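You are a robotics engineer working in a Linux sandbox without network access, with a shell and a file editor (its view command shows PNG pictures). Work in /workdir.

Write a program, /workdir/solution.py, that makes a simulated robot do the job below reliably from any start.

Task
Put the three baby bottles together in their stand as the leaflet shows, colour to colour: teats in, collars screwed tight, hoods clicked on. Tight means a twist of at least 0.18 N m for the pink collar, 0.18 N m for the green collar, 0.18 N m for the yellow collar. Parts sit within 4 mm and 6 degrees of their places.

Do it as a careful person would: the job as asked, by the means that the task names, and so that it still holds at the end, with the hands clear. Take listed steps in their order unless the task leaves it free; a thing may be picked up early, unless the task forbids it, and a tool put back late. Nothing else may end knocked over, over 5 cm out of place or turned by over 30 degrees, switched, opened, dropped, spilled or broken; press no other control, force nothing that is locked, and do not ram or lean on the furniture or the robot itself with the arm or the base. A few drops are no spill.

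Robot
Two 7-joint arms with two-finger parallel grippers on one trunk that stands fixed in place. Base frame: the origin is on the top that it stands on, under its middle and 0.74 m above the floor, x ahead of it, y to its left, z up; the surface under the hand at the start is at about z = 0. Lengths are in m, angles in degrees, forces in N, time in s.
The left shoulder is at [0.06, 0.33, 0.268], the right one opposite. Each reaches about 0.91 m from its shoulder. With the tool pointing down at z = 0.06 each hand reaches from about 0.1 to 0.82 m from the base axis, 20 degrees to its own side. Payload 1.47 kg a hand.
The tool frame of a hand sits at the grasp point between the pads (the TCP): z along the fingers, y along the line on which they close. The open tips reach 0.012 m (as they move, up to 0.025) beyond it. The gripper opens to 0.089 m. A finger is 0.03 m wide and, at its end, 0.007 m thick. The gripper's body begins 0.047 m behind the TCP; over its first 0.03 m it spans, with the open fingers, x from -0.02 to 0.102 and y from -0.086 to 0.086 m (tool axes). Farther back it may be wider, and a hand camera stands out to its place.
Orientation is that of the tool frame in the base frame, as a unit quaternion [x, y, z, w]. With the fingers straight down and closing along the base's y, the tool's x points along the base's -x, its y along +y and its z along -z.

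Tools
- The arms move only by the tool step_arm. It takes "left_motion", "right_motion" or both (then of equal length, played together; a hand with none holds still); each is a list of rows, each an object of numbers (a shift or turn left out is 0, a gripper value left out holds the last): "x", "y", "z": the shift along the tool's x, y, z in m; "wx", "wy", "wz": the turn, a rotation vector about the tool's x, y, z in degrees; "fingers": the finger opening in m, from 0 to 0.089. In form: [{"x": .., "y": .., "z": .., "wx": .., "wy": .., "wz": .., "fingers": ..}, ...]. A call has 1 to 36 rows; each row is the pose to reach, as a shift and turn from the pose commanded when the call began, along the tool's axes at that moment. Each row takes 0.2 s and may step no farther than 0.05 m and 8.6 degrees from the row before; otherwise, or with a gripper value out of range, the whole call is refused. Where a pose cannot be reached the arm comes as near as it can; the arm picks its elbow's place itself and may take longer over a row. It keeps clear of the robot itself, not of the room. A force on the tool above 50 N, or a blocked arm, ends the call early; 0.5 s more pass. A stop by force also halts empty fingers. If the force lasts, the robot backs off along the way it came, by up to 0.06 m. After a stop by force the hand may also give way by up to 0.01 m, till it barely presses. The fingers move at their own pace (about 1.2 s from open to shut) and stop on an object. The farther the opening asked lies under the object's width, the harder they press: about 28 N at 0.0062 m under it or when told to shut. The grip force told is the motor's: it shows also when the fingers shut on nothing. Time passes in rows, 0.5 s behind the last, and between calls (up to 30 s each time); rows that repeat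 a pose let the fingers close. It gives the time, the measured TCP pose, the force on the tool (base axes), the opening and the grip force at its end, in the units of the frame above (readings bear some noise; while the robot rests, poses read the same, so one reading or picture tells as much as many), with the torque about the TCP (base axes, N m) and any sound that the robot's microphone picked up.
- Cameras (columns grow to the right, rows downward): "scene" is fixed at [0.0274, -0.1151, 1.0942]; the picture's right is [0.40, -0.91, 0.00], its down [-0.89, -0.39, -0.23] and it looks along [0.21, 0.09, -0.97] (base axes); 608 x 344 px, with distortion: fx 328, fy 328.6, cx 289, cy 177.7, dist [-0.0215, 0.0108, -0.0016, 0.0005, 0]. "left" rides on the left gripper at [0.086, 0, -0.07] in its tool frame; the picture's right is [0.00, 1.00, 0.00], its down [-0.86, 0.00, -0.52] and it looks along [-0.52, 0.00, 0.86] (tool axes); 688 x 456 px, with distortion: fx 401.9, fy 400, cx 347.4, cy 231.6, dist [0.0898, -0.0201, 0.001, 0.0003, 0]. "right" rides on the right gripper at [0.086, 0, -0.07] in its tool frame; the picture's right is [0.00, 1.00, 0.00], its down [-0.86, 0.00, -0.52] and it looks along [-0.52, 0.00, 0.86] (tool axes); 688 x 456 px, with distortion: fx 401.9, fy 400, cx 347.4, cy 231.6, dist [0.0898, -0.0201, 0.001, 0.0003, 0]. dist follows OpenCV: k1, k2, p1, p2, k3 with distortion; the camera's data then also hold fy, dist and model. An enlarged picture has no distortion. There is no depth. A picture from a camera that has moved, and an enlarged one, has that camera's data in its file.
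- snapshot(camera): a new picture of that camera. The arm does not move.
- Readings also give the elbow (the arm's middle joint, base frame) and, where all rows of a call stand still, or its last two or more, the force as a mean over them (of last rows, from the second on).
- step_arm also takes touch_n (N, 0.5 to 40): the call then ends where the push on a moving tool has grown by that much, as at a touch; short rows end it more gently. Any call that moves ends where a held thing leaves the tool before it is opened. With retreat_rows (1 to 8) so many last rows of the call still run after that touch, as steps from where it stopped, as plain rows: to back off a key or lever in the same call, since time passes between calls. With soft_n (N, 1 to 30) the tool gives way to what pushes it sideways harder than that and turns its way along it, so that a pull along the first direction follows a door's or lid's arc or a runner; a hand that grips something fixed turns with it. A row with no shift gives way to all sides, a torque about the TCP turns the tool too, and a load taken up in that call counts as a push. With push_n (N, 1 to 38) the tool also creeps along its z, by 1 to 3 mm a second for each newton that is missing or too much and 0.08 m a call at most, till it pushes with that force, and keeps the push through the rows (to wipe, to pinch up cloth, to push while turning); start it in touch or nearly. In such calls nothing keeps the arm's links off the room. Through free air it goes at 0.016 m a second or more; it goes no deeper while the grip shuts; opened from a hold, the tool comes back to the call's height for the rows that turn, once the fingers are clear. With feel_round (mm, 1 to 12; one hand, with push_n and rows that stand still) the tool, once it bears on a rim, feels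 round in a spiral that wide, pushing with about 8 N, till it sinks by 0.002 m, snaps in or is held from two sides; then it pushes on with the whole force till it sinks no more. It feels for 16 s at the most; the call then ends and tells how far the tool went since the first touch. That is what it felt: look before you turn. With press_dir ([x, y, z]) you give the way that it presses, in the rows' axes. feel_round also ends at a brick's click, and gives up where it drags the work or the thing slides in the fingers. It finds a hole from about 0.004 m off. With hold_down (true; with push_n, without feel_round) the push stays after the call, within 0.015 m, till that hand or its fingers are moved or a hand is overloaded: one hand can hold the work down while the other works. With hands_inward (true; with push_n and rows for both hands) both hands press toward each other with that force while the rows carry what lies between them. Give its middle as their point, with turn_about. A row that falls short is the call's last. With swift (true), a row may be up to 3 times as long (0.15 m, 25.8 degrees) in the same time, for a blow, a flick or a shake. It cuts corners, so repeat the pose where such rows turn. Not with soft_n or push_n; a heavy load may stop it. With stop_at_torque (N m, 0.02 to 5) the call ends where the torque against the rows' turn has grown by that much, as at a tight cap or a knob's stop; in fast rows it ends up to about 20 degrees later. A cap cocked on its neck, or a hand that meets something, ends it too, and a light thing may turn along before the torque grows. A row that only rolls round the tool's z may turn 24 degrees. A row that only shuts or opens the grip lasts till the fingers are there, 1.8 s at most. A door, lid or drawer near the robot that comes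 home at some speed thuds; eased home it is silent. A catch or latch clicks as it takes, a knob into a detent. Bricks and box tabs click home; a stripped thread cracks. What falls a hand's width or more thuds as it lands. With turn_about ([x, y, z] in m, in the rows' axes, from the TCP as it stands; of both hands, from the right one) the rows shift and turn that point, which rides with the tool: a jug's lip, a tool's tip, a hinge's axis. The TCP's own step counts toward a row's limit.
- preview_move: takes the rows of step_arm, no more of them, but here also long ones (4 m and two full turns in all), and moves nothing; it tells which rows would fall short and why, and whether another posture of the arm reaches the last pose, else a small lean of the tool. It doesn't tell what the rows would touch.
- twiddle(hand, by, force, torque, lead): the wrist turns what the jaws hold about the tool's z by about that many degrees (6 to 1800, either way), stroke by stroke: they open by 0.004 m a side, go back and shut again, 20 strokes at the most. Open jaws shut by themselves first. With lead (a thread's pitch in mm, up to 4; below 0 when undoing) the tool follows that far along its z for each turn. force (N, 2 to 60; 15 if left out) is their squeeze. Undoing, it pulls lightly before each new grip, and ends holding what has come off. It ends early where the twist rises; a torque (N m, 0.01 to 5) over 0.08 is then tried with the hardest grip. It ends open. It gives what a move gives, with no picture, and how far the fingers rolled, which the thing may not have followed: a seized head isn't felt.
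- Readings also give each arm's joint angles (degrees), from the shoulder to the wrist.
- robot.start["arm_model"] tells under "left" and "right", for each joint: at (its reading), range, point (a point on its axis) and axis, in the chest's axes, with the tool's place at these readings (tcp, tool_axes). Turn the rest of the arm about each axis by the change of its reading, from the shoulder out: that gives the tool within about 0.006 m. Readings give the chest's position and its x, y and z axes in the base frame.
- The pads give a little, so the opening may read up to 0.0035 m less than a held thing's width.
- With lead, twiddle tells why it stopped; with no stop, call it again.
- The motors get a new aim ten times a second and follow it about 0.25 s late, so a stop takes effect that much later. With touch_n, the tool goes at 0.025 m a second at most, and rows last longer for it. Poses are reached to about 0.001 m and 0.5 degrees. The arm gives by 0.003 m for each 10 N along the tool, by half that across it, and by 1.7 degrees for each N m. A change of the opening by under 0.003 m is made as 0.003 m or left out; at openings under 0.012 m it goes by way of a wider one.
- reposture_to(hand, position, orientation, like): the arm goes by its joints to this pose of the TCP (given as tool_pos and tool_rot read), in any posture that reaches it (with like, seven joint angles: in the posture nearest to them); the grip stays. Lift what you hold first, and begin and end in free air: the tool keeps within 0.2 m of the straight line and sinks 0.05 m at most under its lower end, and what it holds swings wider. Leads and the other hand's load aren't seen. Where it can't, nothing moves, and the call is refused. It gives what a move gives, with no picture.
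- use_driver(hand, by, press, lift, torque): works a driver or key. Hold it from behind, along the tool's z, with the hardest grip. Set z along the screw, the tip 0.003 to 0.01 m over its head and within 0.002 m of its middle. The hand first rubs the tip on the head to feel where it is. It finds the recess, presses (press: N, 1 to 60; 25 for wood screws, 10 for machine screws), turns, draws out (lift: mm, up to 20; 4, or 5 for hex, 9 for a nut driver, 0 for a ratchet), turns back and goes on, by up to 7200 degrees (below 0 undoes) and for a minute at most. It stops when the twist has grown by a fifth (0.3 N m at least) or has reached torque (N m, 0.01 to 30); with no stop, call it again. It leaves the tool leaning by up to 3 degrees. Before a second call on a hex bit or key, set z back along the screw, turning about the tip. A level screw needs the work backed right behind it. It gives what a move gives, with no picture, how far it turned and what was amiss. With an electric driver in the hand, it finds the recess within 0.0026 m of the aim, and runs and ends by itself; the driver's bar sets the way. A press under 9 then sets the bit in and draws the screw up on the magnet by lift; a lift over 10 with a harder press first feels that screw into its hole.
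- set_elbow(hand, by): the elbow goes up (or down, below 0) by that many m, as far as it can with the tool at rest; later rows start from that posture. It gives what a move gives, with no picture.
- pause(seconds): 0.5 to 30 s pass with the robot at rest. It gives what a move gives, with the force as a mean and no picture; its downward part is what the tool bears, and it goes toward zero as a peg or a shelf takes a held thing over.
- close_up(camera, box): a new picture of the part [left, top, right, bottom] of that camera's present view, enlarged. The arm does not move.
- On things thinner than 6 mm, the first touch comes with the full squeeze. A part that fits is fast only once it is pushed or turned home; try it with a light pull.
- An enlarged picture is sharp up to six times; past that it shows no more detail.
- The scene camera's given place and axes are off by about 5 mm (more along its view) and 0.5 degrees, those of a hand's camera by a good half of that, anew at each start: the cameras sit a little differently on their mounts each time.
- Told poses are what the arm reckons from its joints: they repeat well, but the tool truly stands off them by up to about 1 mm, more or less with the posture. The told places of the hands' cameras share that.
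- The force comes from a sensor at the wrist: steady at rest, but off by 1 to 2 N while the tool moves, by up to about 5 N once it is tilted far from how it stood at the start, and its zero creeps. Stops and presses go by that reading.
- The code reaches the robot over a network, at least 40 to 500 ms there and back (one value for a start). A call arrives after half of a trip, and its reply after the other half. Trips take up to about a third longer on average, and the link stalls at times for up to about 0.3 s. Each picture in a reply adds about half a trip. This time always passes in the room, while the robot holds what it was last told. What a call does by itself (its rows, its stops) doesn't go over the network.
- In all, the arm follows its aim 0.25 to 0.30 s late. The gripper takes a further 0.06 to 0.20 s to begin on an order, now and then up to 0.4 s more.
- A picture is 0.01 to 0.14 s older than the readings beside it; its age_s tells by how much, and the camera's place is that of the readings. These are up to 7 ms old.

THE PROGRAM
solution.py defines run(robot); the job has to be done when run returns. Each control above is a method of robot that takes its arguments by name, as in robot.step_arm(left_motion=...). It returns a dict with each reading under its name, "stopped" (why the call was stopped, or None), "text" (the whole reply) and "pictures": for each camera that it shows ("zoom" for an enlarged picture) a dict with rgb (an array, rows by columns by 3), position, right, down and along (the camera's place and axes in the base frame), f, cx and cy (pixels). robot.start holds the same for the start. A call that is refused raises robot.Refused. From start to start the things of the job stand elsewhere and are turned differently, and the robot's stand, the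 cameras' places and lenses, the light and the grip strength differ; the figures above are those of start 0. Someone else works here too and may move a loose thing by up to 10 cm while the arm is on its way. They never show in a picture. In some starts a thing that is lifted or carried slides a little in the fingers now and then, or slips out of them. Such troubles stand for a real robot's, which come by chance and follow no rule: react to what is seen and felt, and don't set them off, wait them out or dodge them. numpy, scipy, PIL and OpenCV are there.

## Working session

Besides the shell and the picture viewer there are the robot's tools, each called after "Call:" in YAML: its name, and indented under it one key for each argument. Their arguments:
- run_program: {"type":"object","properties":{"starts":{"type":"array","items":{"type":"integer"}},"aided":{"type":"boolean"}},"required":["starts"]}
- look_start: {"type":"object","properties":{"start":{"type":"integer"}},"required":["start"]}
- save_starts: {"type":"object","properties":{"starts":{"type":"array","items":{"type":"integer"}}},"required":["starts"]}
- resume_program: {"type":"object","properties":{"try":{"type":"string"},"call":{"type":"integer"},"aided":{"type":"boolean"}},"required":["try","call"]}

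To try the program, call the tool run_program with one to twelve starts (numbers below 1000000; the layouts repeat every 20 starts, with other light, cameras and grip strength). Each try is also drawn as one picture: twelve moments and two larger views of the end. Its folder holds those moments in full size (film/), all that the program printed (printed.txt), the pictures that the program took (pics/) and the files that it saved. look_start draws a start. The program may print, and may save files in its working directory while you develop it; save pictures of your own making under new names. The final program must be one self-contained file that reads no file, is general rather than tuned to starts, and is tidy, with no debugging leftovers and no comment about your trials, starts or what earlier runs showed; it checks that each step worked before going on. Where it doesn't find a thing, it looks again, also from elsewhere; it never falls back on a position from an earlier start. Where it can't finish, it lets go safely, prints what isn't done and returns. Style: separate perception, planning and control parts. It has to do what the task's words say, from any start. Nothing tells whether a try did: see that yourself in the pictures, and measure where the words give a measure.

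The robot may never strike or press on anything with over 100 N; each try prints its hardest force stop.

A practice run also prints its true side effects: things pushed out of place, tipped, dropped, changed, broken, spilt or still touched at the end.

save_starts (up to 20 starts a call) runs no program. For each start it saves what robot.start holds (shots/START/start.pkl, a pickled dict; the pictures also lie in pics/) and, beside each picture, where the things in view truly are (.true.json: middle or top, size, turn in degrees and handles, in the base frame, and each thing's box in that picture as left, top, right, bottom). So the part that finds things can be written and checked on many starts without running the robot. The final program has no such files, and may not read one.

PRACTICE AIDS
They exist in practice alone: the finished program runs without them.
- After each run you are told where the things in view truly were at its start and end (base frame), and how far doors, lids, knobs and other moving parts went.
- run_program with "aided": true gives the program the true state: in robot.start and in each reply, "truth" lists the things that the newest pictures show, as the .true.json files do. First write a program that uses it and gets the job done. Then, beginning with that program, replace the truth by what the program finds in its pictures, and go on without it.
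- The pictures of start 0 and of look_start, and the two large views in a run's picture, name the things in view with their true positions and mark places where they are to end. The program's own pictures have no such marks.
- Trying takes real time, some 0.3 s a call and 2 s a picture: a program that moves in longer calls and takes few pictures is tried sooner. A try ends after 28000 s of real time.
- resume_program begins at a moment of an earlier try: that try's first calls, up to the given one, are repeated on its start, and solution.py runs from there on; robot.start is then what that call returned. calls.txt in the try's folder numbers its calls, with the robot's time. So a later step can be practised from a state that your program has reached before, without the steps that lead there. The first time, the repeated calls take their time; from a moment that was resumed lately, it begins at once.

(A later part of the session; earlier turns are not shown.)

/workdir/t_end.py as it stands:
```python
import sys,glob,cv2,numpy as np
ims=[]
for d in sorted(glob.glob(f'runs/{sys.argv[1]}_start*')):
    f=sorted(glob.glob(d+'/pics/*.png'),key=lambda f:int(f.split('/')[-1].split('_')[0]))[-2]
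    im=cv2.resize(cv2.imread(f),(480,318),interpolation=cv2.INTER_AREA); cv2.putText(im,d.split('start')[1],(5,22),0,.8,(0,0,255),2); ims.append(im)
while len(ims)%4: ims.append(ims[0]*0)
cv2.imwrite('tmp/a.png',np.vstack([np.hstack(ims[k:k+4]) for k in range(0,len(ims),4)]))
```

View /workdir/tmp/a.png

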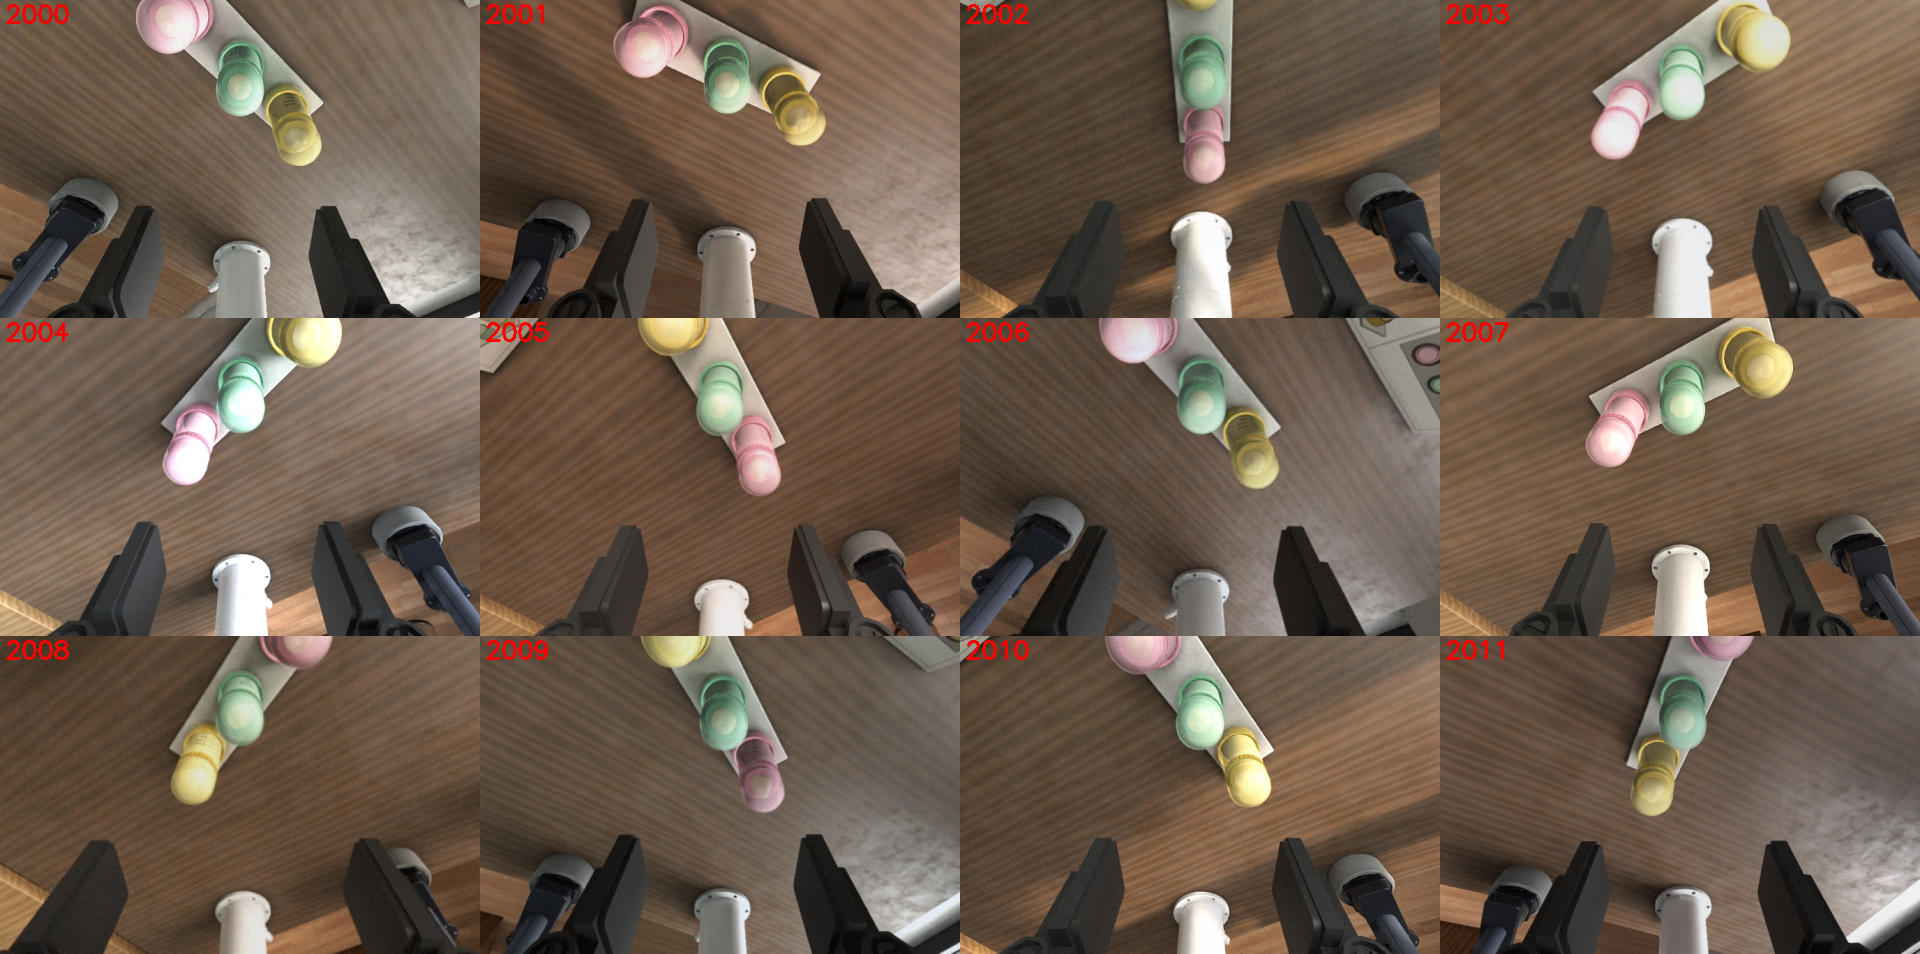

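View /workdir/runs/048_start2003/film.png

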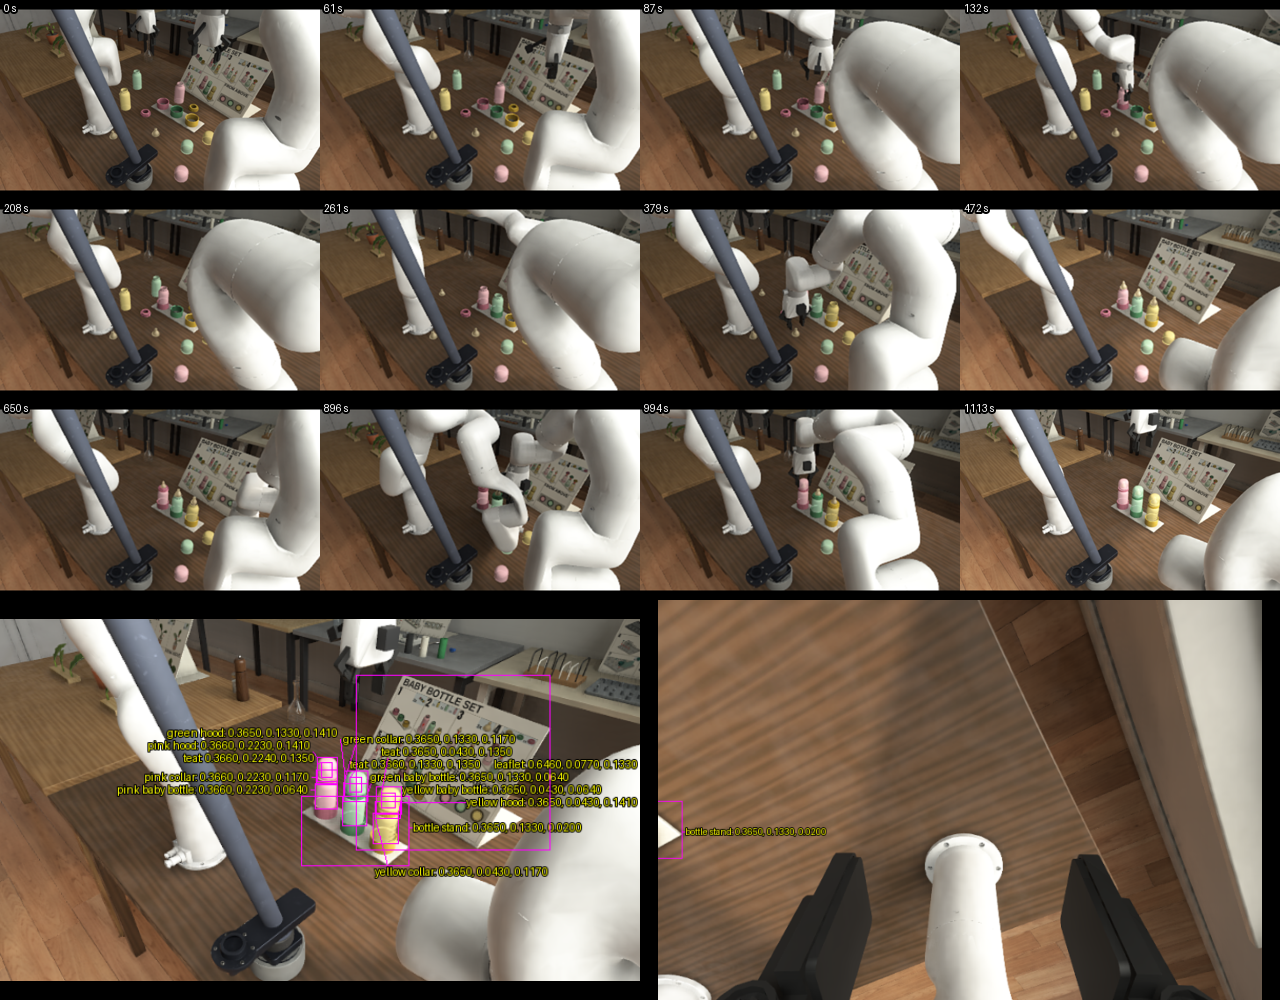

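Call:
run_program:
  starts: [2012,2013,2014,2015,2016,2017,2018,2019,48223,77777,650138,999985]

```text
start 2012: the program ran to its end; ended at 1066 s after 553 calls; force stops 0; side effects: none; picture: runs/049_start2012/film.png
truly, at the start (base frame, m): bottle stand middle [0.409, 0.18, 0.02], turned 8.0 degrees; pink baby bottle middle [0.565, 0.296, 0.056], turned 100.0 degrees; teat middle [0.336, 0.307, 0.019], turned 100.0 degrees; green baby bottle middle [0.221, 0.404, 0.056], turned -41.0 degrees; teat middle [0.418, 0.297, 0.019], turned -42.0 degrees; yellow baby bottle middle [0.322, 0.555, 0.056], turned 173.0 degrees; teat middle [0.336, 0.384, 0.019], turned 100.0 degrees; pink collar middle [0.138, 0.159, 0.009], turned -33.0 degrees; pink hood middle [0.296, 0.035, 0.023], turned 109.0 degrees; green collar middle [0.16, -0.032, 0.009], turned 63.0 degrees; green hood middle [0.495, -0.159, 0.023], turned -143.0 degrees; yellow collar middle [0.273, -0.163, 0.009], turned -109.0 degrees; yellow hood middle [0.424, 0.039, 0.023], turned 151.0 degrees; leaflet middle [0.67, -0.017, 0.133], turned -92.0 degrees
truly, at the end (base frame, m): bottle stand middle [0.411, 0.18, 0.02], turned 9.0 degrees; pink baby bottle middle [0.322, 0.165, 0.064], turned 71.0 degrees; teat middle [0.323, 0.166, 0.135], turned 74.0 degrees; green baby bottle middle [0.412, 0.18, 0.064], turned -71.0 degrees; teat middle [0.412, 0.18, 0.135], turned -92.0 degrees; yellow baby bottle middle [0.5, 0.195, 0.064], turned 113.0 degrees; teat middle [0.5, 0.195, 0.135], turned 70.0 degrees; pink collar middle [0.322, 0.165, 0.117], turned -116.0 degrees; pink hood middle [0.322, 0.165, 0.141], turned 128.0 degrees; green collar middle [0.412, 0.18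, 0.117], turned -109.0 degrees; green hood middle [0.412, 0.18, 0.141], turned -122.0 degrees; yellow collar middle [0.5, 0.195, 0.117], turned 40.0 degrees; yellow hood middle [0.5, 0.195, 0.141], turned 171.0 degrees; leaflet middle [0.67, -0.017, 0.133], turned -92.0 degrees
The pink collar is tight: 0.49 N m after 572 degrees.
The green collar is tight: 0.41 N m after 585 degrees.
The yellow collar is tight: 0.36 N m after 631 degrees.
All three bottles are put together.

start 2013: the program ran to its end; ended at 1260 s after 609 calls; force stops 0; side effects: none; picture: runs/049_start2013/film.png
truly, at the start (base frame, m): bottle stand middle [0.474, -0.312, 0.02], turned 85.0 degrees; pink baby bottle middle [0.329, 0.044, 0.056], turned -107.0 degrees; green baby bottle middle [0.358, 0.239, 0.056], turned -113.0 degrees; teat middle [0.454, -0.086, 0.019], turned 123.0 degrees; yellow baby bottle middle [0.22, 0.123, 0.056], turned -142.0 degrees; teat middle [0.43, 0.041, 0.019], turned 35.0 degrees; pink collar middle [0.258, -0.048, 0.009], turned -80.0 degrees; pink hood middle [0.386, -0.034, 0.023], turned -178.0 degrees; green collar middle [0.18, -0.5, 0.009], turned -130.0 degrees; green hood middle [0.51, 0.037, 0.023], turned -68.0 degrees; yellow collar middle [0.179, -0.032, 0.009], turned 63.0 degrees; leaflet middle [0.692, 0.007, 0.133], turned -87.0 degrees
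truly, at the end (base frame, m): bottle stand middle [0.475, -0.312, 0.02], turned 85.0 degrees; pink baby bottle middle [0.466, -0.4, 0.064], turned -167.0 degrees; teat middle [0.482, -0.222, 0.135], turned 118.0 degrees; green baby bottle middle [0.475, -0.311, 0.064], turned -134.0 degrees; teat middle [0.465, -0.4, 0.135], turned 104.0 degrees; yellow baby bottle middle [0.483, -0.222, 0.064], turned -174.0 degrees; teat middle [0.474, -0.312, 0.135], turned 4.0 degrees; pink collar middle [0.466, -0.4, 0.117], turned 25.0 degrees; pink hood middle [0.466, -0.4, 0.141], turned 161.0 degrees; green collar middle [0.475, -0.311, 0.117], turned 67.0 degrees; green hood middle [0.475, -0.311, 0.141], turned -70.0 degrees; yellow collar middle [0.483, -0.222, 0.117], turned 168.0 degrees; yellow hood middle [0.483, -0.222, 0.141], turned -28.0 degrees
The pink collar is tight: 0.41 N m after 577 degrees.
The green collar is tight: 0.45 N m after 571 degrees.
The yellow collar is tight: 0.33 N m after 581 degrees.
Trouble: the pink hood is not where it was.
Trouble: the pink hood is not where it was.
All three bottles are put together.

start 2014: the program ran to its end; ended at 1037 s after 590 calls; force stops 0; side effects: none; picture: runs/049_start2014/film.png
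truly, at the start (base frame, m): bottle stand middle [0.428, -0.033, 0.02], turned -98.0 degrees; pink baby bottle middle [0.199, 0.02, 0.056], turned 150.0 degrees; teat middle [0.393, 0.268, 0.019], turned 170.0 degrees; green baby bottle middle [0.393, 0.451, 0.056], turned -136.0 degrees; teat middle [0.228, 0.151, 0.019], turned 89.0 degrees; yellow baby bottle middle [0.289, -0.017, 0.056], turned 112.0 degrees; teat middle [0.234, 0.295, 0.019], turned -3.0 degrees; pink collar middle [0.448, -0.513, 0.009], turned 61.0 degrees; pink hood middle [0.344, -0.507, 0.023], turned -70.0 degrees; green collar middle [0.273, -0.307, 0.009], turned 129.0 degrees; green hood middle [0.573, 0.0, 0.023], turned -126.0 degrees; yellow collar middle [0.221, -0.148, 0.009], turned 1.0 degrees; yellow hood middle [0.387, -0.374, 0.023], turned -14.0 degrees; leaflet middle [0.728, 0.023, 0.133], turned -89.0 degrees
truly, at the end (base frame, m): bottle stand middle [0.429, -0.032, 0.02], turned -98.0 degrees; pink baby bottle middle [0.441, 0.056, 0.064], turned -175.0 degrees; teat middle [0.441, 0.056, 0.135], turned 160.0 degrees; green baby bottle middle [0.429, -0.032, 0.064], turned 144.0 degrees; teat middle [0.429, -0.032, 0.135], turned 58.0 degrees; yellow baby bottle middle [0.417, -0.122, 0.064], turned 90.0 degrees; teat middle [0.417, -0.121, 0.135], turned 45.0 degrees; pink collar middle [0.441, 0.056, 0.117], turned -140.0 degrees; pink hood middle [0.441, 0.056, 0.141], turned 9.0 degrees; green collar middle [0.429, -0.032, 0.117], turned -28.0 degrees; green hood middle [0.429, -0.032, 0.141], turned -70.0 degrees; yellow collar middle [0.417, -0.122, 0.117], turned 154.0 degrees; yellow hood middle [0.417, -0.122, 0.141], turned 40.0 degrees; leaflet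 middle [0.728, 0.023, 0.133], turned -89.0 degrees
The pink collar is tight: 0.52 N m after 641 degrees.
The green collar is tight: 0.35 N m after 578 degrees.
The yellow collar is tight: 0.36 N m after 595 degrees.
Trouble: the green hood slipped out of the fingers.
All three bottles are put together.

start 2015: the program ran to its end; ended at 1048 s after 636 calls; force stops 0; side effects: none; picture: runs/049_start2015/film.png
truly, at the start (base frame, m): bottle stand middle [0.37, 0.1, 0.02], turned -90.0 degrees; pink baby bottle middle [0.234, 0.434, 0.056], turned 123.0 degrees; teat middle [0.46, 0.222, 0.019], turned -24.0 degrees; green baby bottle middle [0.254, 0.158, 0.056], turned 57.0 degrees; teat middle [0.187, 0.054, 0.019], turned -98.0 degrees; yellow baby bottle middle [0.474, 0.138, 0.056], turned -150.0 degrees; teat middle [0.491, 0.367, 0.019], turned 23.0 degrees; pink collar middle [0.214, -0.301, 0.009], turned -100.0 degrees; pink hood middle [0.488, 0.009, 0.023], turned -14.0 degrees; green collar middle [0.262, 0.017, 0.009], turned 10.0 degrees; green hood middle [0.249, -0.11, 0.023], turned 163.0 degrees; yellow collar middle [0.151, 0.189, 0.009], turned 82.0 degrees; yellow hood middle [0.381, -0.121, 0.023], turned -157.0 degrees; leaflet middle [0.656, 0.076, 0.133], turned -84.0 degrees; bud vase middle [0.71, 0.64, 0.075], turned -90.0 degrees
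truly, at the end (base frame, m): bottle stand middle [0.37, 0.1, 0.02], turned -90.0 degrees; pink baby bottle middle [0.37, 0.19, 0.064], turned 23.0 degrees; teat middle [0.37, 0.19, 0.135], turned -75.0 degrees; green baby bottle middle [0.371, 0.1, 0.064], turned 46.0 degrees; teat middle [0.37, 0.1, 0.135], turned -69.0 degrees; yellow baby bottle middle [0.37, 0.01, 0.064], turned -172.0 degrees; teat middle [0.37, 0.011, 0.135], turned -26.0 degrees; pink collar middle [0.37, 0.19, 0.117], turned 23.0 degrees; pink hood middle [0.37, 0.19, 0.141], turned 5.0 degrees; green collar middle [0.371, 0.1, 0.117], turned 173.0 degrees; green hood middle [0.371, 0.1, 0.141], turned 164.0 degrees; yellow collar middle [0.37, 0.01, 0.117], turned -73.0 degrees; yellow hood middle [0.37, 0.01, 0.141], turned -137.0 degrees; leaflet middle [0.656, 0.076, 0.133], turned -84.0 degrees
The pink collar is tight: 0.39 N m after 605 degrees.
The green collar is tight: 0.37 N m after 577 degrees.
The yellow collar is tight: 0.35 N m after 634 degrees.
All three bottles are put together.

start 2016: the program ran to its end; ended at 978 s after 568 calls; force stops 0; side effects: none; picture: runs/049_start2016/film.png
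truly, at the start (base frame, m): bottle stand middle [0.368, -0.018, 0.02], turned 83.0 degrees; pink baby bottle middle [0.141, -0.017, 0.056], turned -104.0 degrees; teat middle [0.076, 0.115, 0.019], turned 156.0 degrees; green baby bottle middle [0.275, 0.185, 0.056], turned -89.0 degrees; teat middle [0.211, 0.39, 0.019], turned -73.0 degrees; yellow baby bottle middle [0.372, 0.183, 0.056], turned 21.0 degrees; teat middle [0.342, 0.324, 0.019], turned -72.0 degrees; pink collar middle [0.238, -0.025, 0.009], turned -27.0 degrees; green collar middle [0.246, -0.368, 0.009], turned -85.0 degrees; green hood middle [0.276, -0.271, 0.023], turned 82.0 degrees; yellow collar middle [0.212, -0.198, 0.009], turned -9.0 degrees; yellow hood middle [0.248, -0.107, 0.023], turned -89.0 degrees; leaflet middle [0.588, -0.003, 0.133], turned -85.0 degrees
truly, at the end (base frame, m): bottle stand middle [0.369, -0.018, 0.02], turned 83.0 degrees; pink baby bottle middle [0.359, -0.107, 0.064], turned -95.0 degrees; teat middle [0.359, -0.108, 0.135], turned 126.0 degrees; green baby bottle middle [0.369, -0.019, 0.064], turned -100.0 degrees; teat middle [0.381, 0.071, 0.135], turned -135.0 degrees; yellow baby bottle middle [0.38, 0.071, 0.064], turned -1.0 degrees; teat middle [0.369, -0.019, 0.135], turned -123.0 degrees; pink collar middle [0.359, -0.107, 0.117], turned 94.0 degrees; pink hood middle [0.359, -0.107, 0.141], turned 5.0 degrees; green collar middle [0.369, -0.019, 0.117], turned 117.0 degrees; green hood middle [0.369, -0.019, 0.141], turned 102.0 degrees; yellow collar middle [0.38, 0.071, 0.117], turned 166.0 degrees; yellow hood middle [0.38, 0.071, 0.141], turned -108.0 degrees; leaflet middle [0.588, -0.003, 0.133], turned -85.0 degrees
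The pink collar is tight: 0.41 N m after 581 degrees.
The green collar is tight: 0.42 N m after 578 degrees.
The yellow collar is tight: 0.40 N m after 583 degrees.
All three bottles are put together.

start 2017: the program ran to its end; ended at 1190 s after 627 calls; force stops 0; side effects: none; picture: runs/049_start2017/film.png
truly, at the start (base frame, m): bottle stand middle [0.362, -0.271, 0.02], turned -167.0 degrees; pink baby bottle middle [0.147, -0.053, 0.056], turned 25.0 degrees; teat middle [0.486, 0.007, 0.019], turned 99.0 degrees; green baby bottle middle [0.372, 0.001, 0.056], turned 64.0 degrees; teat middle [0.431, -0.142, 0.019], turned -64.0 degrees; yellow baby bottle middle [0.464, 0.196, 0.056], turned -152.0 degrees; teat middle [0.408, 0.303, 0.019], turned 168.0 degrees; pink collar middle [0.253, -0.535, 0.009], turned -68.0 degrees; pink hood middle [0.239, -0.05, 0.023], turned -111.0 degrees; green collar middle [0.304, -0.425, 0.009], turned 114.0 degrees; green hood middle [0.596, -0.42, 0.023], turned -73.0 degrees; yellow collar middle [0.142, -0.457, 0.009], turned -147.0 degrees; yellow hood middle [0.534, -0.115, 0.023], turned 157.0 degrees; leaflet middle [0.718, -0.16, 0.133], turned -91.0 degrees
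truly, at the end (base frame, m): bottle stand middle [0.362, -0.27, 0.02], turned -167.0 degrees; pink baby bottle middle [0.45, -0.25, 0.064], turned -16.0 degrees; teat middle [0.361, -0.27, 0.135], turned 48.0 degrees; green baby bottle middle [0.362, -0.27, 0.064], turned 22.0 degrees; teat middle [0.45, -0.249, 0.135], turned -115.0 degrees; yellow baby bottle middle [0.274, -0.29, 0.064], turned -166.0 degrees; teat middle [0.274, -0.29, 0.135], turned 107.0 degrees; pink collar middle [0.45, -0.25, 0.117], turned 138.0 degrees; pink hood middle [0.45, -0.25, 0.141], turned -161.0 degrees; green collar middle [0.362, -0.27, 0.117], turned -81.0 degrees; green hood middle [0.362, -0.27, 0.141], turned -45.0 degrees; yellow collar middle [0.274, -0.29, 0.117], turned 54.0 degrees; yellow hood middle [0.274, -0.29, 0.141], turned 147.0 degrees
Trouble: the teat slipped out of the fingers.
The pink collar is tight: 0.38 N m after 582 degrees.
The green collar is tight: 0.57 N m after 579 degrees.
The yellow collar is tight: 0.38 N m after 575 degrees.
All three bottles are put together.

start 2018: the program ran to its end; ended at 1257 s after 736 calls; force stops 0; side effects: none; picture: runs/049_start2018/film.png
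truly, at the start (base frame, m): bottle stand middle [0.474, -0.029, 0.02], turned -178.0 degrees; pink baby bottle middle [0.25, 0.301, 0.056], turned -96.0 degrees; teat middle [0.411, 0.221, 0.019], turned -100.0 degrees; green baby bottle middle [0.143, 0.243, 0.056], turned -108.0 degrees; teat middle [0.374, 0.316, 0.019], turned 176.0 degrees; yellow baby bottle middle [0.238, 0.107, 0.056], turned -148.0 degrees; teat middle [0.315, 0.145, 0.019], turned -60.0 degrees; pink collar middle [0.244, 0.002, 0.009], turned -42.0 degrees; pink hood middle [0.316, -0.441, 0.023], turned -178.0 degrees; green collar middle [0.368, -0.238, 0.009], turned 93.0 degrees; green hood middle [0.558, -0.485, 0.023], turned -138.0 degrees; yellow collar middle [0.525, -0.258, 0.009], turned -137.0 degrees; yellow hood middle [0.465, -0.133, 0.023], turned 25.0 degrees
truly, at the end (base frame, m): bottle stand middle [0.474, -0.029, 0.02], turned -178.0 degrees; pink baby bottle middle [0.564, -0.025, 0.064], turned -46.0 degrees; teat middle [0.565, -0.026, 0.135], turned -120.0 degrees; green baby bottle middle [0.475, -0.029, 0.064], turned 140.0 degrees; teat middle [0.383, -0.032, 0.135], turned 122.0 degrees; yellow baby bottle middle [0.384, -0.032, 0.064], turned -138.0 degrees; teat middle [0.475, -0.029, 0.135], turned -58.0 degrees; pink collar middle [0.564, -0.025, 0.117], turned 76.0 degrees; pink hood middle [0.564, -0.025, 0.141], turned -128.0 degrees; green collar middle [0.475, -0.029, 0.117], turned -105.0 degrees; green hood middle [0.475, -0.029, 0.141], turned -84.0 degrees; yellow collar middle [0.384, -0.032, 0.117], turned 38.0 degrees; yellow hood middle [0.384, -0.032, 0.141], turned 48.0 degrees; leaflet middle [0.73, -0.015, 0.133], turned -91.0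 degrees
Trouble: the pink bottle slipped out of the fingers.
Trouble: the pink bottle slipped out of the fingers.
Trouble: the green bottle slipped out of the fingers.
The pink collar is tight: 0.47 N m after 576 degrees.
The green collar is tight: 0.35 N m after 579 degrees.
The yellow collar is tight: 0.49 N m after 577 degrees.
All three bottles are put together.

start 2019: the program ran to its end; ended at 1234 s after 656 calls; force stops 0; side effects: none; picture: runs/049_start2019/film.png
truly, at the start (base frame, m): bottle stand middle [0.219, -0.01, 0.02], turned -160.0 degrees; pink baby bottle middle [0.519, -0.013, 0.056], turned -176.0 degrees; teat middle [0.402, 0.296, 0.019], turned -29.0 degrees; green baby bottle middle [0.472, 0.181, 0.056], turned 58.0 degrees; teat middle [0.396, -0.177, 0.019], turned -99.0 degrees; yellow baby bottle middle [0.367, 0.171, 0.056], turned -170.0 degrees; teat middle [0.082, 0.203, 0.019], turned 119.0 degrees; pink collar middle [0.253, -0.278, 0.009], turned -158.0 degrees; pink hood middle [0.357, -0.392, 0.023], turned -141.0 degrees; green collar middle [0.5, -0.109, 0.009], turned 116.0 degrees; green hood middle [0.105, -0.184, 0.023], turned 165.0 degrees; yellow collar middle [0.275, -0.403, 0.009], turned 88.0 degrees; yellow hood middle [0.483, -0.256, 0.023], turned -32.0 degrees; leaflet middle [0.699, 0.06, 0.133], turned -91.0 degrees
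truly, at the end (base frame, m): bottle stand middle [0.22, -0.009, 0.02], turned -160.0 degrees; pink baby bottle middle [0.305, 0.022, 0.064], turned -148.0 degrees; teat middle [0.135, -0.039, 0.135], turned -10.0 degrees; green baby bottle middle [0.221, -0.009, 0.064], turned 68.0 degrees; teat middle [0.305, 0.022, 0.135], turned -71.0 degrees; yellow baby bottle middle [0.136, -0.039, 0.064], turned 150.0 degrees; teat middle [0.221, -0.009, 0.135], turned 130.0 degrees; pink collar middle [0.305, 0.022, 0.117], turned 63.0 degrees; pink hood middle [0.305, 0.022, 0.141], turned -81.0 degrees; green collar middle [0.221, -0.009, 0.117], turned -74.0 degrees; green hood middle [0.221, -0.009, 0.141], turned -175.0 degrees; yellow collar middle [0.136, -0.039, 0.117], turned -75.0 degrees; yellow hood middle [0.136, -0.039, 0.141], turned 27.0 degrees
The pink collar is tight: 0.44 N m after 558 degrees.
The green collar is tight: 0.33 N m after 594 degrees.
The yellow collar is tight: 0.47 N m after 584 degrees.
All three bottles are put together.

start 48223: the program ran to its end; ended at 983 s after 546 calls; force stops 0; side effects: none; picture: runs/049_start48223/film.png
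truly, at the start (base frame, m): bottle stand middle [0.365, 0.131, 0.02], turned -90.0 degrees; pink baby bottle middle [0.467, 0.199, 0.056], turned -160.0 degrees; teat middle [0.058, 0.227, 0.019], turned 106.0 degrees; green baby bottle middle [0.399, 0.458, 0.056], turned -149.0 degrees; teat middle [0.199, 0.11, 0.019], turned 8.0 degrees; yellow baby bottle middle [0.227, 0.353, 0.056], turned 108.0 degrees; teat middle [0.289, 0.464, 0.019], turned 92.0 degrees; pink collar middle [0.265, 0.245, 0.009], turned -148.0 degrees; pink hood middle [0.114, -0.1, 0.023], turned -153.0 degrees; green collar middle [0.373, -0.165, 0.009], turned -130.0 degrees; green hood middle [0.228, -0.038, 0.023], turned 109.0 degrees; yellow collar middle [0.467, 0.103, 0.009], turned 20.0 degrees; yellow hood middle [0.332, -0.072, 0.023], turned -76.0 degrees; leaflet middle [0.646, 0.077, 0.133], turned -99.0 degrees
truly, at the end (base frame, m): bottle stand middle [0.366, 0.131, 0.02], turned -90.0 degrees; pink baby bottle middle [0.367, 0.222, 0.064], turned -160.0 degrees; teat middle [0.368, 0.131, 0.135], turned 157.0 degrees; green baby bottle middle [0.367, 0.131, 0.064], turned 136.0 degrees; teat middle [0.367, 0.222, 0.135], turned -3.0 degrees; yellow baby bottle middle [0.367, 0.041, 0.064], turned 38.0 degrees; teat middle [0.367, 0.041, 0.135], turned 12.0 degrees; pink collar middle [0.367, 0.222, 0.117], turned 41.0 degrees; pink hood middle [0.367, 0.222, 0.141], turned 174.0 degrees; green collar middle [0.367, 0.131, 0.117], turned 46.0 degrees; green hood middle [0.367, 0.131, 0.141], turned 129.0 degrees; yellow collar middle [0.367, 0.041, 0.117], turned 132.0 degrees; yellow hood middle [0.367, 0.041, 0.141], turned -66.0 degrees; leaflet middle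 [0.646, 0.077, 0.133], turned -99.0 degrees
The pink collar is tight: 0.45 N m after 572 degrees.
The green collar is tight: 0.50 N m after 575 degrees.
The yellow collar is tight: 0.40 N m after 590 degrees.
All three bottles are put together.

start 77777: the program ran to its end; ended at 1977 s after 1137 calls; force stops 0; side effects: none; picture: runs/049_start77777/film.png
truly, at the start (base frame, m): bottle stand middle [0.362, -0.271, 0.02], turned -167.0 degrees; pink baby bottle middle [0.147, -0.053, 0.056], turned 25.0 degrees; teat middle [0.486, 0.007, 0.019], turned 99.0 degrees; green baby bottle middle [0.372, 0.001, 0.056], turned 64.0 degrees; teat middle [0.431, -0.142, 0.019], turned -64.0 degrees; yellow baby bottle middle [0.464, 0.196, 0.056], turned -152.0 degrees; teat middle [0.408, 0.303, 0.019], turned 168.0 degrees; pink collar middle [0.253, -0.535, 0.009], turned -68.0 degrees; pink hood middle [0.239, -0.05, 0.023], turned -111.0 degrees; green collar middle [0.304, -0.425, 0.009], turned 114.0 degrees; green hood middle [0.596, -0.42, 0.023], turned -73.0 degrees; yellow collar middle [0.142, -0.457, 0.009], turned -147.0 degrees; yellow hood middle [0.534, -0.115, 0.023], turned 157.0 degrees; leaflet middle [0.718, -0.16, 0.133], turned -91.0 degrees
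truly, at the end (base frame, m): bottle stand middle [0.362, -0.271, 0.02], turned -167.0 degrees; pink baby bottle middle [0.449, -0.25, 0.064], turned -48.0 degrees; teat middle [0.362, -0.271, 0.135], turned 66.0 degrees; green baby bottle middle [0.361, -0.271, 0.064], turned 22.0 degrees; teat middle [0.449, -0.25, 0.135], turned -117.0 degrees; yellow baby bottle middle [0.274, -0.292, 0.064], turned -166.0 degrees; teat middle [0.273, -0.292, 0.135], turned 144.0 degrees; pink collar middle [0.449, -0.25, 0.117], turned 73.0 degrees; pink hood middle [0.449, -0.25, 0.141], turned -162.0 degrees; green collar middle [0.361, -0.271, 0.117], turned -71.0 degrees; green hood middle [0.361, -0.271, 0.141], turned -133.0 degrees; yellow collar middle [0.274, -0.292, 0.117], turned 47.0 degrees; yellow hood middle [0.274, -0.292, 0.141], turned 146.0 degrees
Trouble: the teat slipped out of the fingers.
Trouble: the teat slipped out of the fingers.
Trouble: the teat does not stay in its place.
Trouble: the teat does not stay in its place.
Trouble: the teat does not stay in its place.
Trouble: the pink collar slipped out of the fingers.
Trouble: the pink collar slipped out of the fingers.
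The pink collar is tight: 0.41 N m after 590 degrees.
The green collar is tight: 0.49 N m after 576 degrees.
The yellow collar is tight: 0.38 N m after 583 degrees.
All three bottles are put together.

start 650138: the program ran to its end; ended at 908 s after 562 calls; force stops 0; side effects: none; picture: runs/049_start650138/film.png
truly, at the start (base frame, m): bottle stand middle [0.474, -0.029, 0.02], turned -178.0 degrees; pink baby bottle middle [0.25, 0.301, 0.056], turned -96.0 degrees; teat middle [0.411, 0.221, 0.019], turned -100.0 degrees; green baby bottle middle [0.143, 0.243, 0.056], turned -108.0 degrees; teat middle [0.374, 0.316, 0.019], turned 176.0 degrees; yellow baby bottle middle [0.238, 0.107, 0.056], turned -148.0 degrees; teat middle [0.315, 0.145, 0.019], turned -60.0 degrees; pink collar middle [0.244, 0.002, 0.009], turned -42.0 degrees; pink hood middle [0.316, -0.441, 0.023], turned -178.0 degrees; green collar middle [0.368, -0.238, 0.009], turned 93.0 degrees; green hood middle [0.558, -0.485, 0.023], turned -138.0 degrees; yellow collar middle [0.525, -0.258, 0.009], turned -137.0 degrees; yellow hood middle [0.465, -0.133, 0.023], turned 25.0 degrees; leaflet middle [0.73, -0.015, 0.133], turned -91.0 degrees
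truly, at the end (base frame, m): bottle stand middle [0.474, -0.03, 0.02], turned -178.0 degrees; pink baby bottle middle [0.565, -0.027, 0.064], turned -85.0 degrees; teat middle [0.565, -0.027, 0.135], turned -119.0 degrees; green baby bottle middle [0.474, -0.03, 0.064], turned 163.0 degrees; teat middle [0.385, -0.034, 0.135], turned 126.0 degrees; yellow baby bottle middle [0.384, -0.034, 0.064], turned -138.0 degrees; teat middle [0.473, -0.03, 0.135], turned -69.0 degrees; pink collar middle [0.565, -0.027, 0.117], turned 74.0 degrees; pink hood middle [0.565, -0.027, 0.141], turned -127.0 degrees; green collar middle [0.474, -0.03, 0.117], turned -125.0 degrees; green hood middle [0.474, -0.03, 0.141], turned -75.0 degrees; yellow collar middle [0.384, -0.034, 0.117], turned 38.0 degrees; yellow hood middle [0.384, -0.034, 0.141], turned 48.0 degrees; leaflet middle [0.73, -0.015, 0.133], turned -91.0 degrees
The pink collar is tight: 0.36 N m after 579 degrees.
The green collar is tight: 0.35 N m after 605 degrees.
The yellow collar is tight: 0.55 N m after 576 degrees.
All three bottles are put together.

start 999985: the program ran to its end; ended at 1325 s after 770 calls; force stops 0; side effects: none; picture: runs/049_start999985/film.png
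truly, at the start (base frame, m): bottle stand middle [0.444, 0.024, 0.02], turned -8.0 degrees; pink baby bottle middle [0.338, 0.42, 0.056], turned 4.0 degrees; teat middle [0.153, 0.208, 0.019], turned 95.0 degrees; green baby bottle middle [0.326, 0.313, 0.056], turned -167.0 degrees; teat middle [0.253, 0.035, 0.019], turned 126.0 degrees; yellow baby bottle middle [0.635, 0.333, 0.056], turned 104.0 degrees; teat middle [0.23, 0.28, 0.019], turned 133.0 degrees; pink collar middle [0.35, -0.211, 0.009], turned 113.0 degrees; pink hood middle [0.267, -0.102, 0.023], turned -49.0 degrees; green collar middle [0.457, -0.31, 0.009], turned -112.0 degrees; green hood middle [0.354, 0.149, 0.023], turned 49.0 degrees; yellow collar middle [0.214, -0.252, 0.009], turned -108.0 degrees; yellow hood middle [0.139, 0.039, 0.023], turned -18.0 degrees; leaflet middle [0.744, 0.054, 0.133], turned -90.0 degrees
truly, at the end (base frame, m): bottle stand middle [0.444, 0.023, 0.02], turned -8.0 degrees; pink baby bottle middle [0.355, 0.035, 0.064], turned -56.0 degrees; teat middle [0.444, 0.023, 0.135], turned 102.0 degrees; green baby bottle middle [0.444, 0.023, 0.064], turned 150.0 degrees; teat middle [0.355, 0.035, 0.135], turned 126.0 degrees; yellow baby bottle middle [0.533, 0.01, 0.064], turned 75.0 degrees; teat middle [0.533, 0.01, 0.135], turned -83.0 degrees; pink collar middle [0.355, 0.035, 0.117], turned -75.0 degrees; pink hood middle [0.355, 0.035, 0.141], turned -47.0 degrees; green collar middle [0.444, 0.023, 0.117], turned 6.0 degrees; green hood middle [0.444, 0.023, 0.141], turned 51.0 degrees; yellow collar middle [0.533, 0.01, 0.117], turned -13.0 degrees; yellow hood middle [0.533, 0.01, 0.141], turned 150.0 degrees; leaflet middle [0.744, 0.054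, 0.133], turned -90.0 degrees
Trouble: the teat does not go into its place.
Trouble: the teat slipped out of the fingers.
The pink collar is tight: 0.44 N m after 580 degrees.
The green collar is tight: 0.42 N m after 643 degrees.
The yellow collar is tight: 0.34 N m after 575 degrees.
All three bottles are put together.
```

```bash
cd /workdir && head -c 600 runs/049_start77777/calls.txt; echo; wc -l runs/049_start77777/calls.txt; ls runs/049_start77777/pics | head -5; ls runs/049_start77777/pics/*.png | wc -l; cat runs/049_start77777/pics/$(ls runs/049_start77777/pics | sed -n 21p); python3 t_end.py 049
```

```text
1 1.5 s step_arm
2 6.3 s step_arm
3 7.8 s step_arm
4 12.7 s step_arm
5 14.8 s step_arm
6 17.8 s step_arm
7 18.1 s snapshot
8 19.8 s step_arm
9 20.0 s snapshot
10 22.6 s step_arm
11 22.8 s snapshot
12 24.9 s step_arm
13 25.1 s snapshot
14 26.2 s step_arm
15 29.2 s step_arm
16 30.4 s reposture_to
17 31.7 s reposture_to
18 32.9 s reposture_to
19 34.1 s reposture_to
20 34.3 s snapshot
21 36.0 s step_arm
22 36.2 s snapshot
23 38.7 s step_arm
24 38.9 s snapshot
25 41.0 s step_arm
26 41.2 s snapshot
27 69.9 s step_arm
28 70.8 s step_arm
29 71.0 s snapshot
30 75.0 s step_arm
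31 75.2 s snapshot
32 79.1
1137 runs/049_start77777/calls.txt
000_left.json
000_left.png
000_right.json
000_right.png
000_scene.json
283
{"position": [0.3602, -0.5402, 0.451], "right": [-0.571, -0.8209, 0.0036], "down": [-0.6995, 0.4888, 0.5213], "along": [-0.4297, 0.2952, -0.8533], "f": 401.9, "cx": 347.4, "cy": 231.6, "fy": 400.0, "dist": [0.0898, -0.0201, 0.001, 0.0003, 0], "model": "radial", "age_s": 0.037}
```

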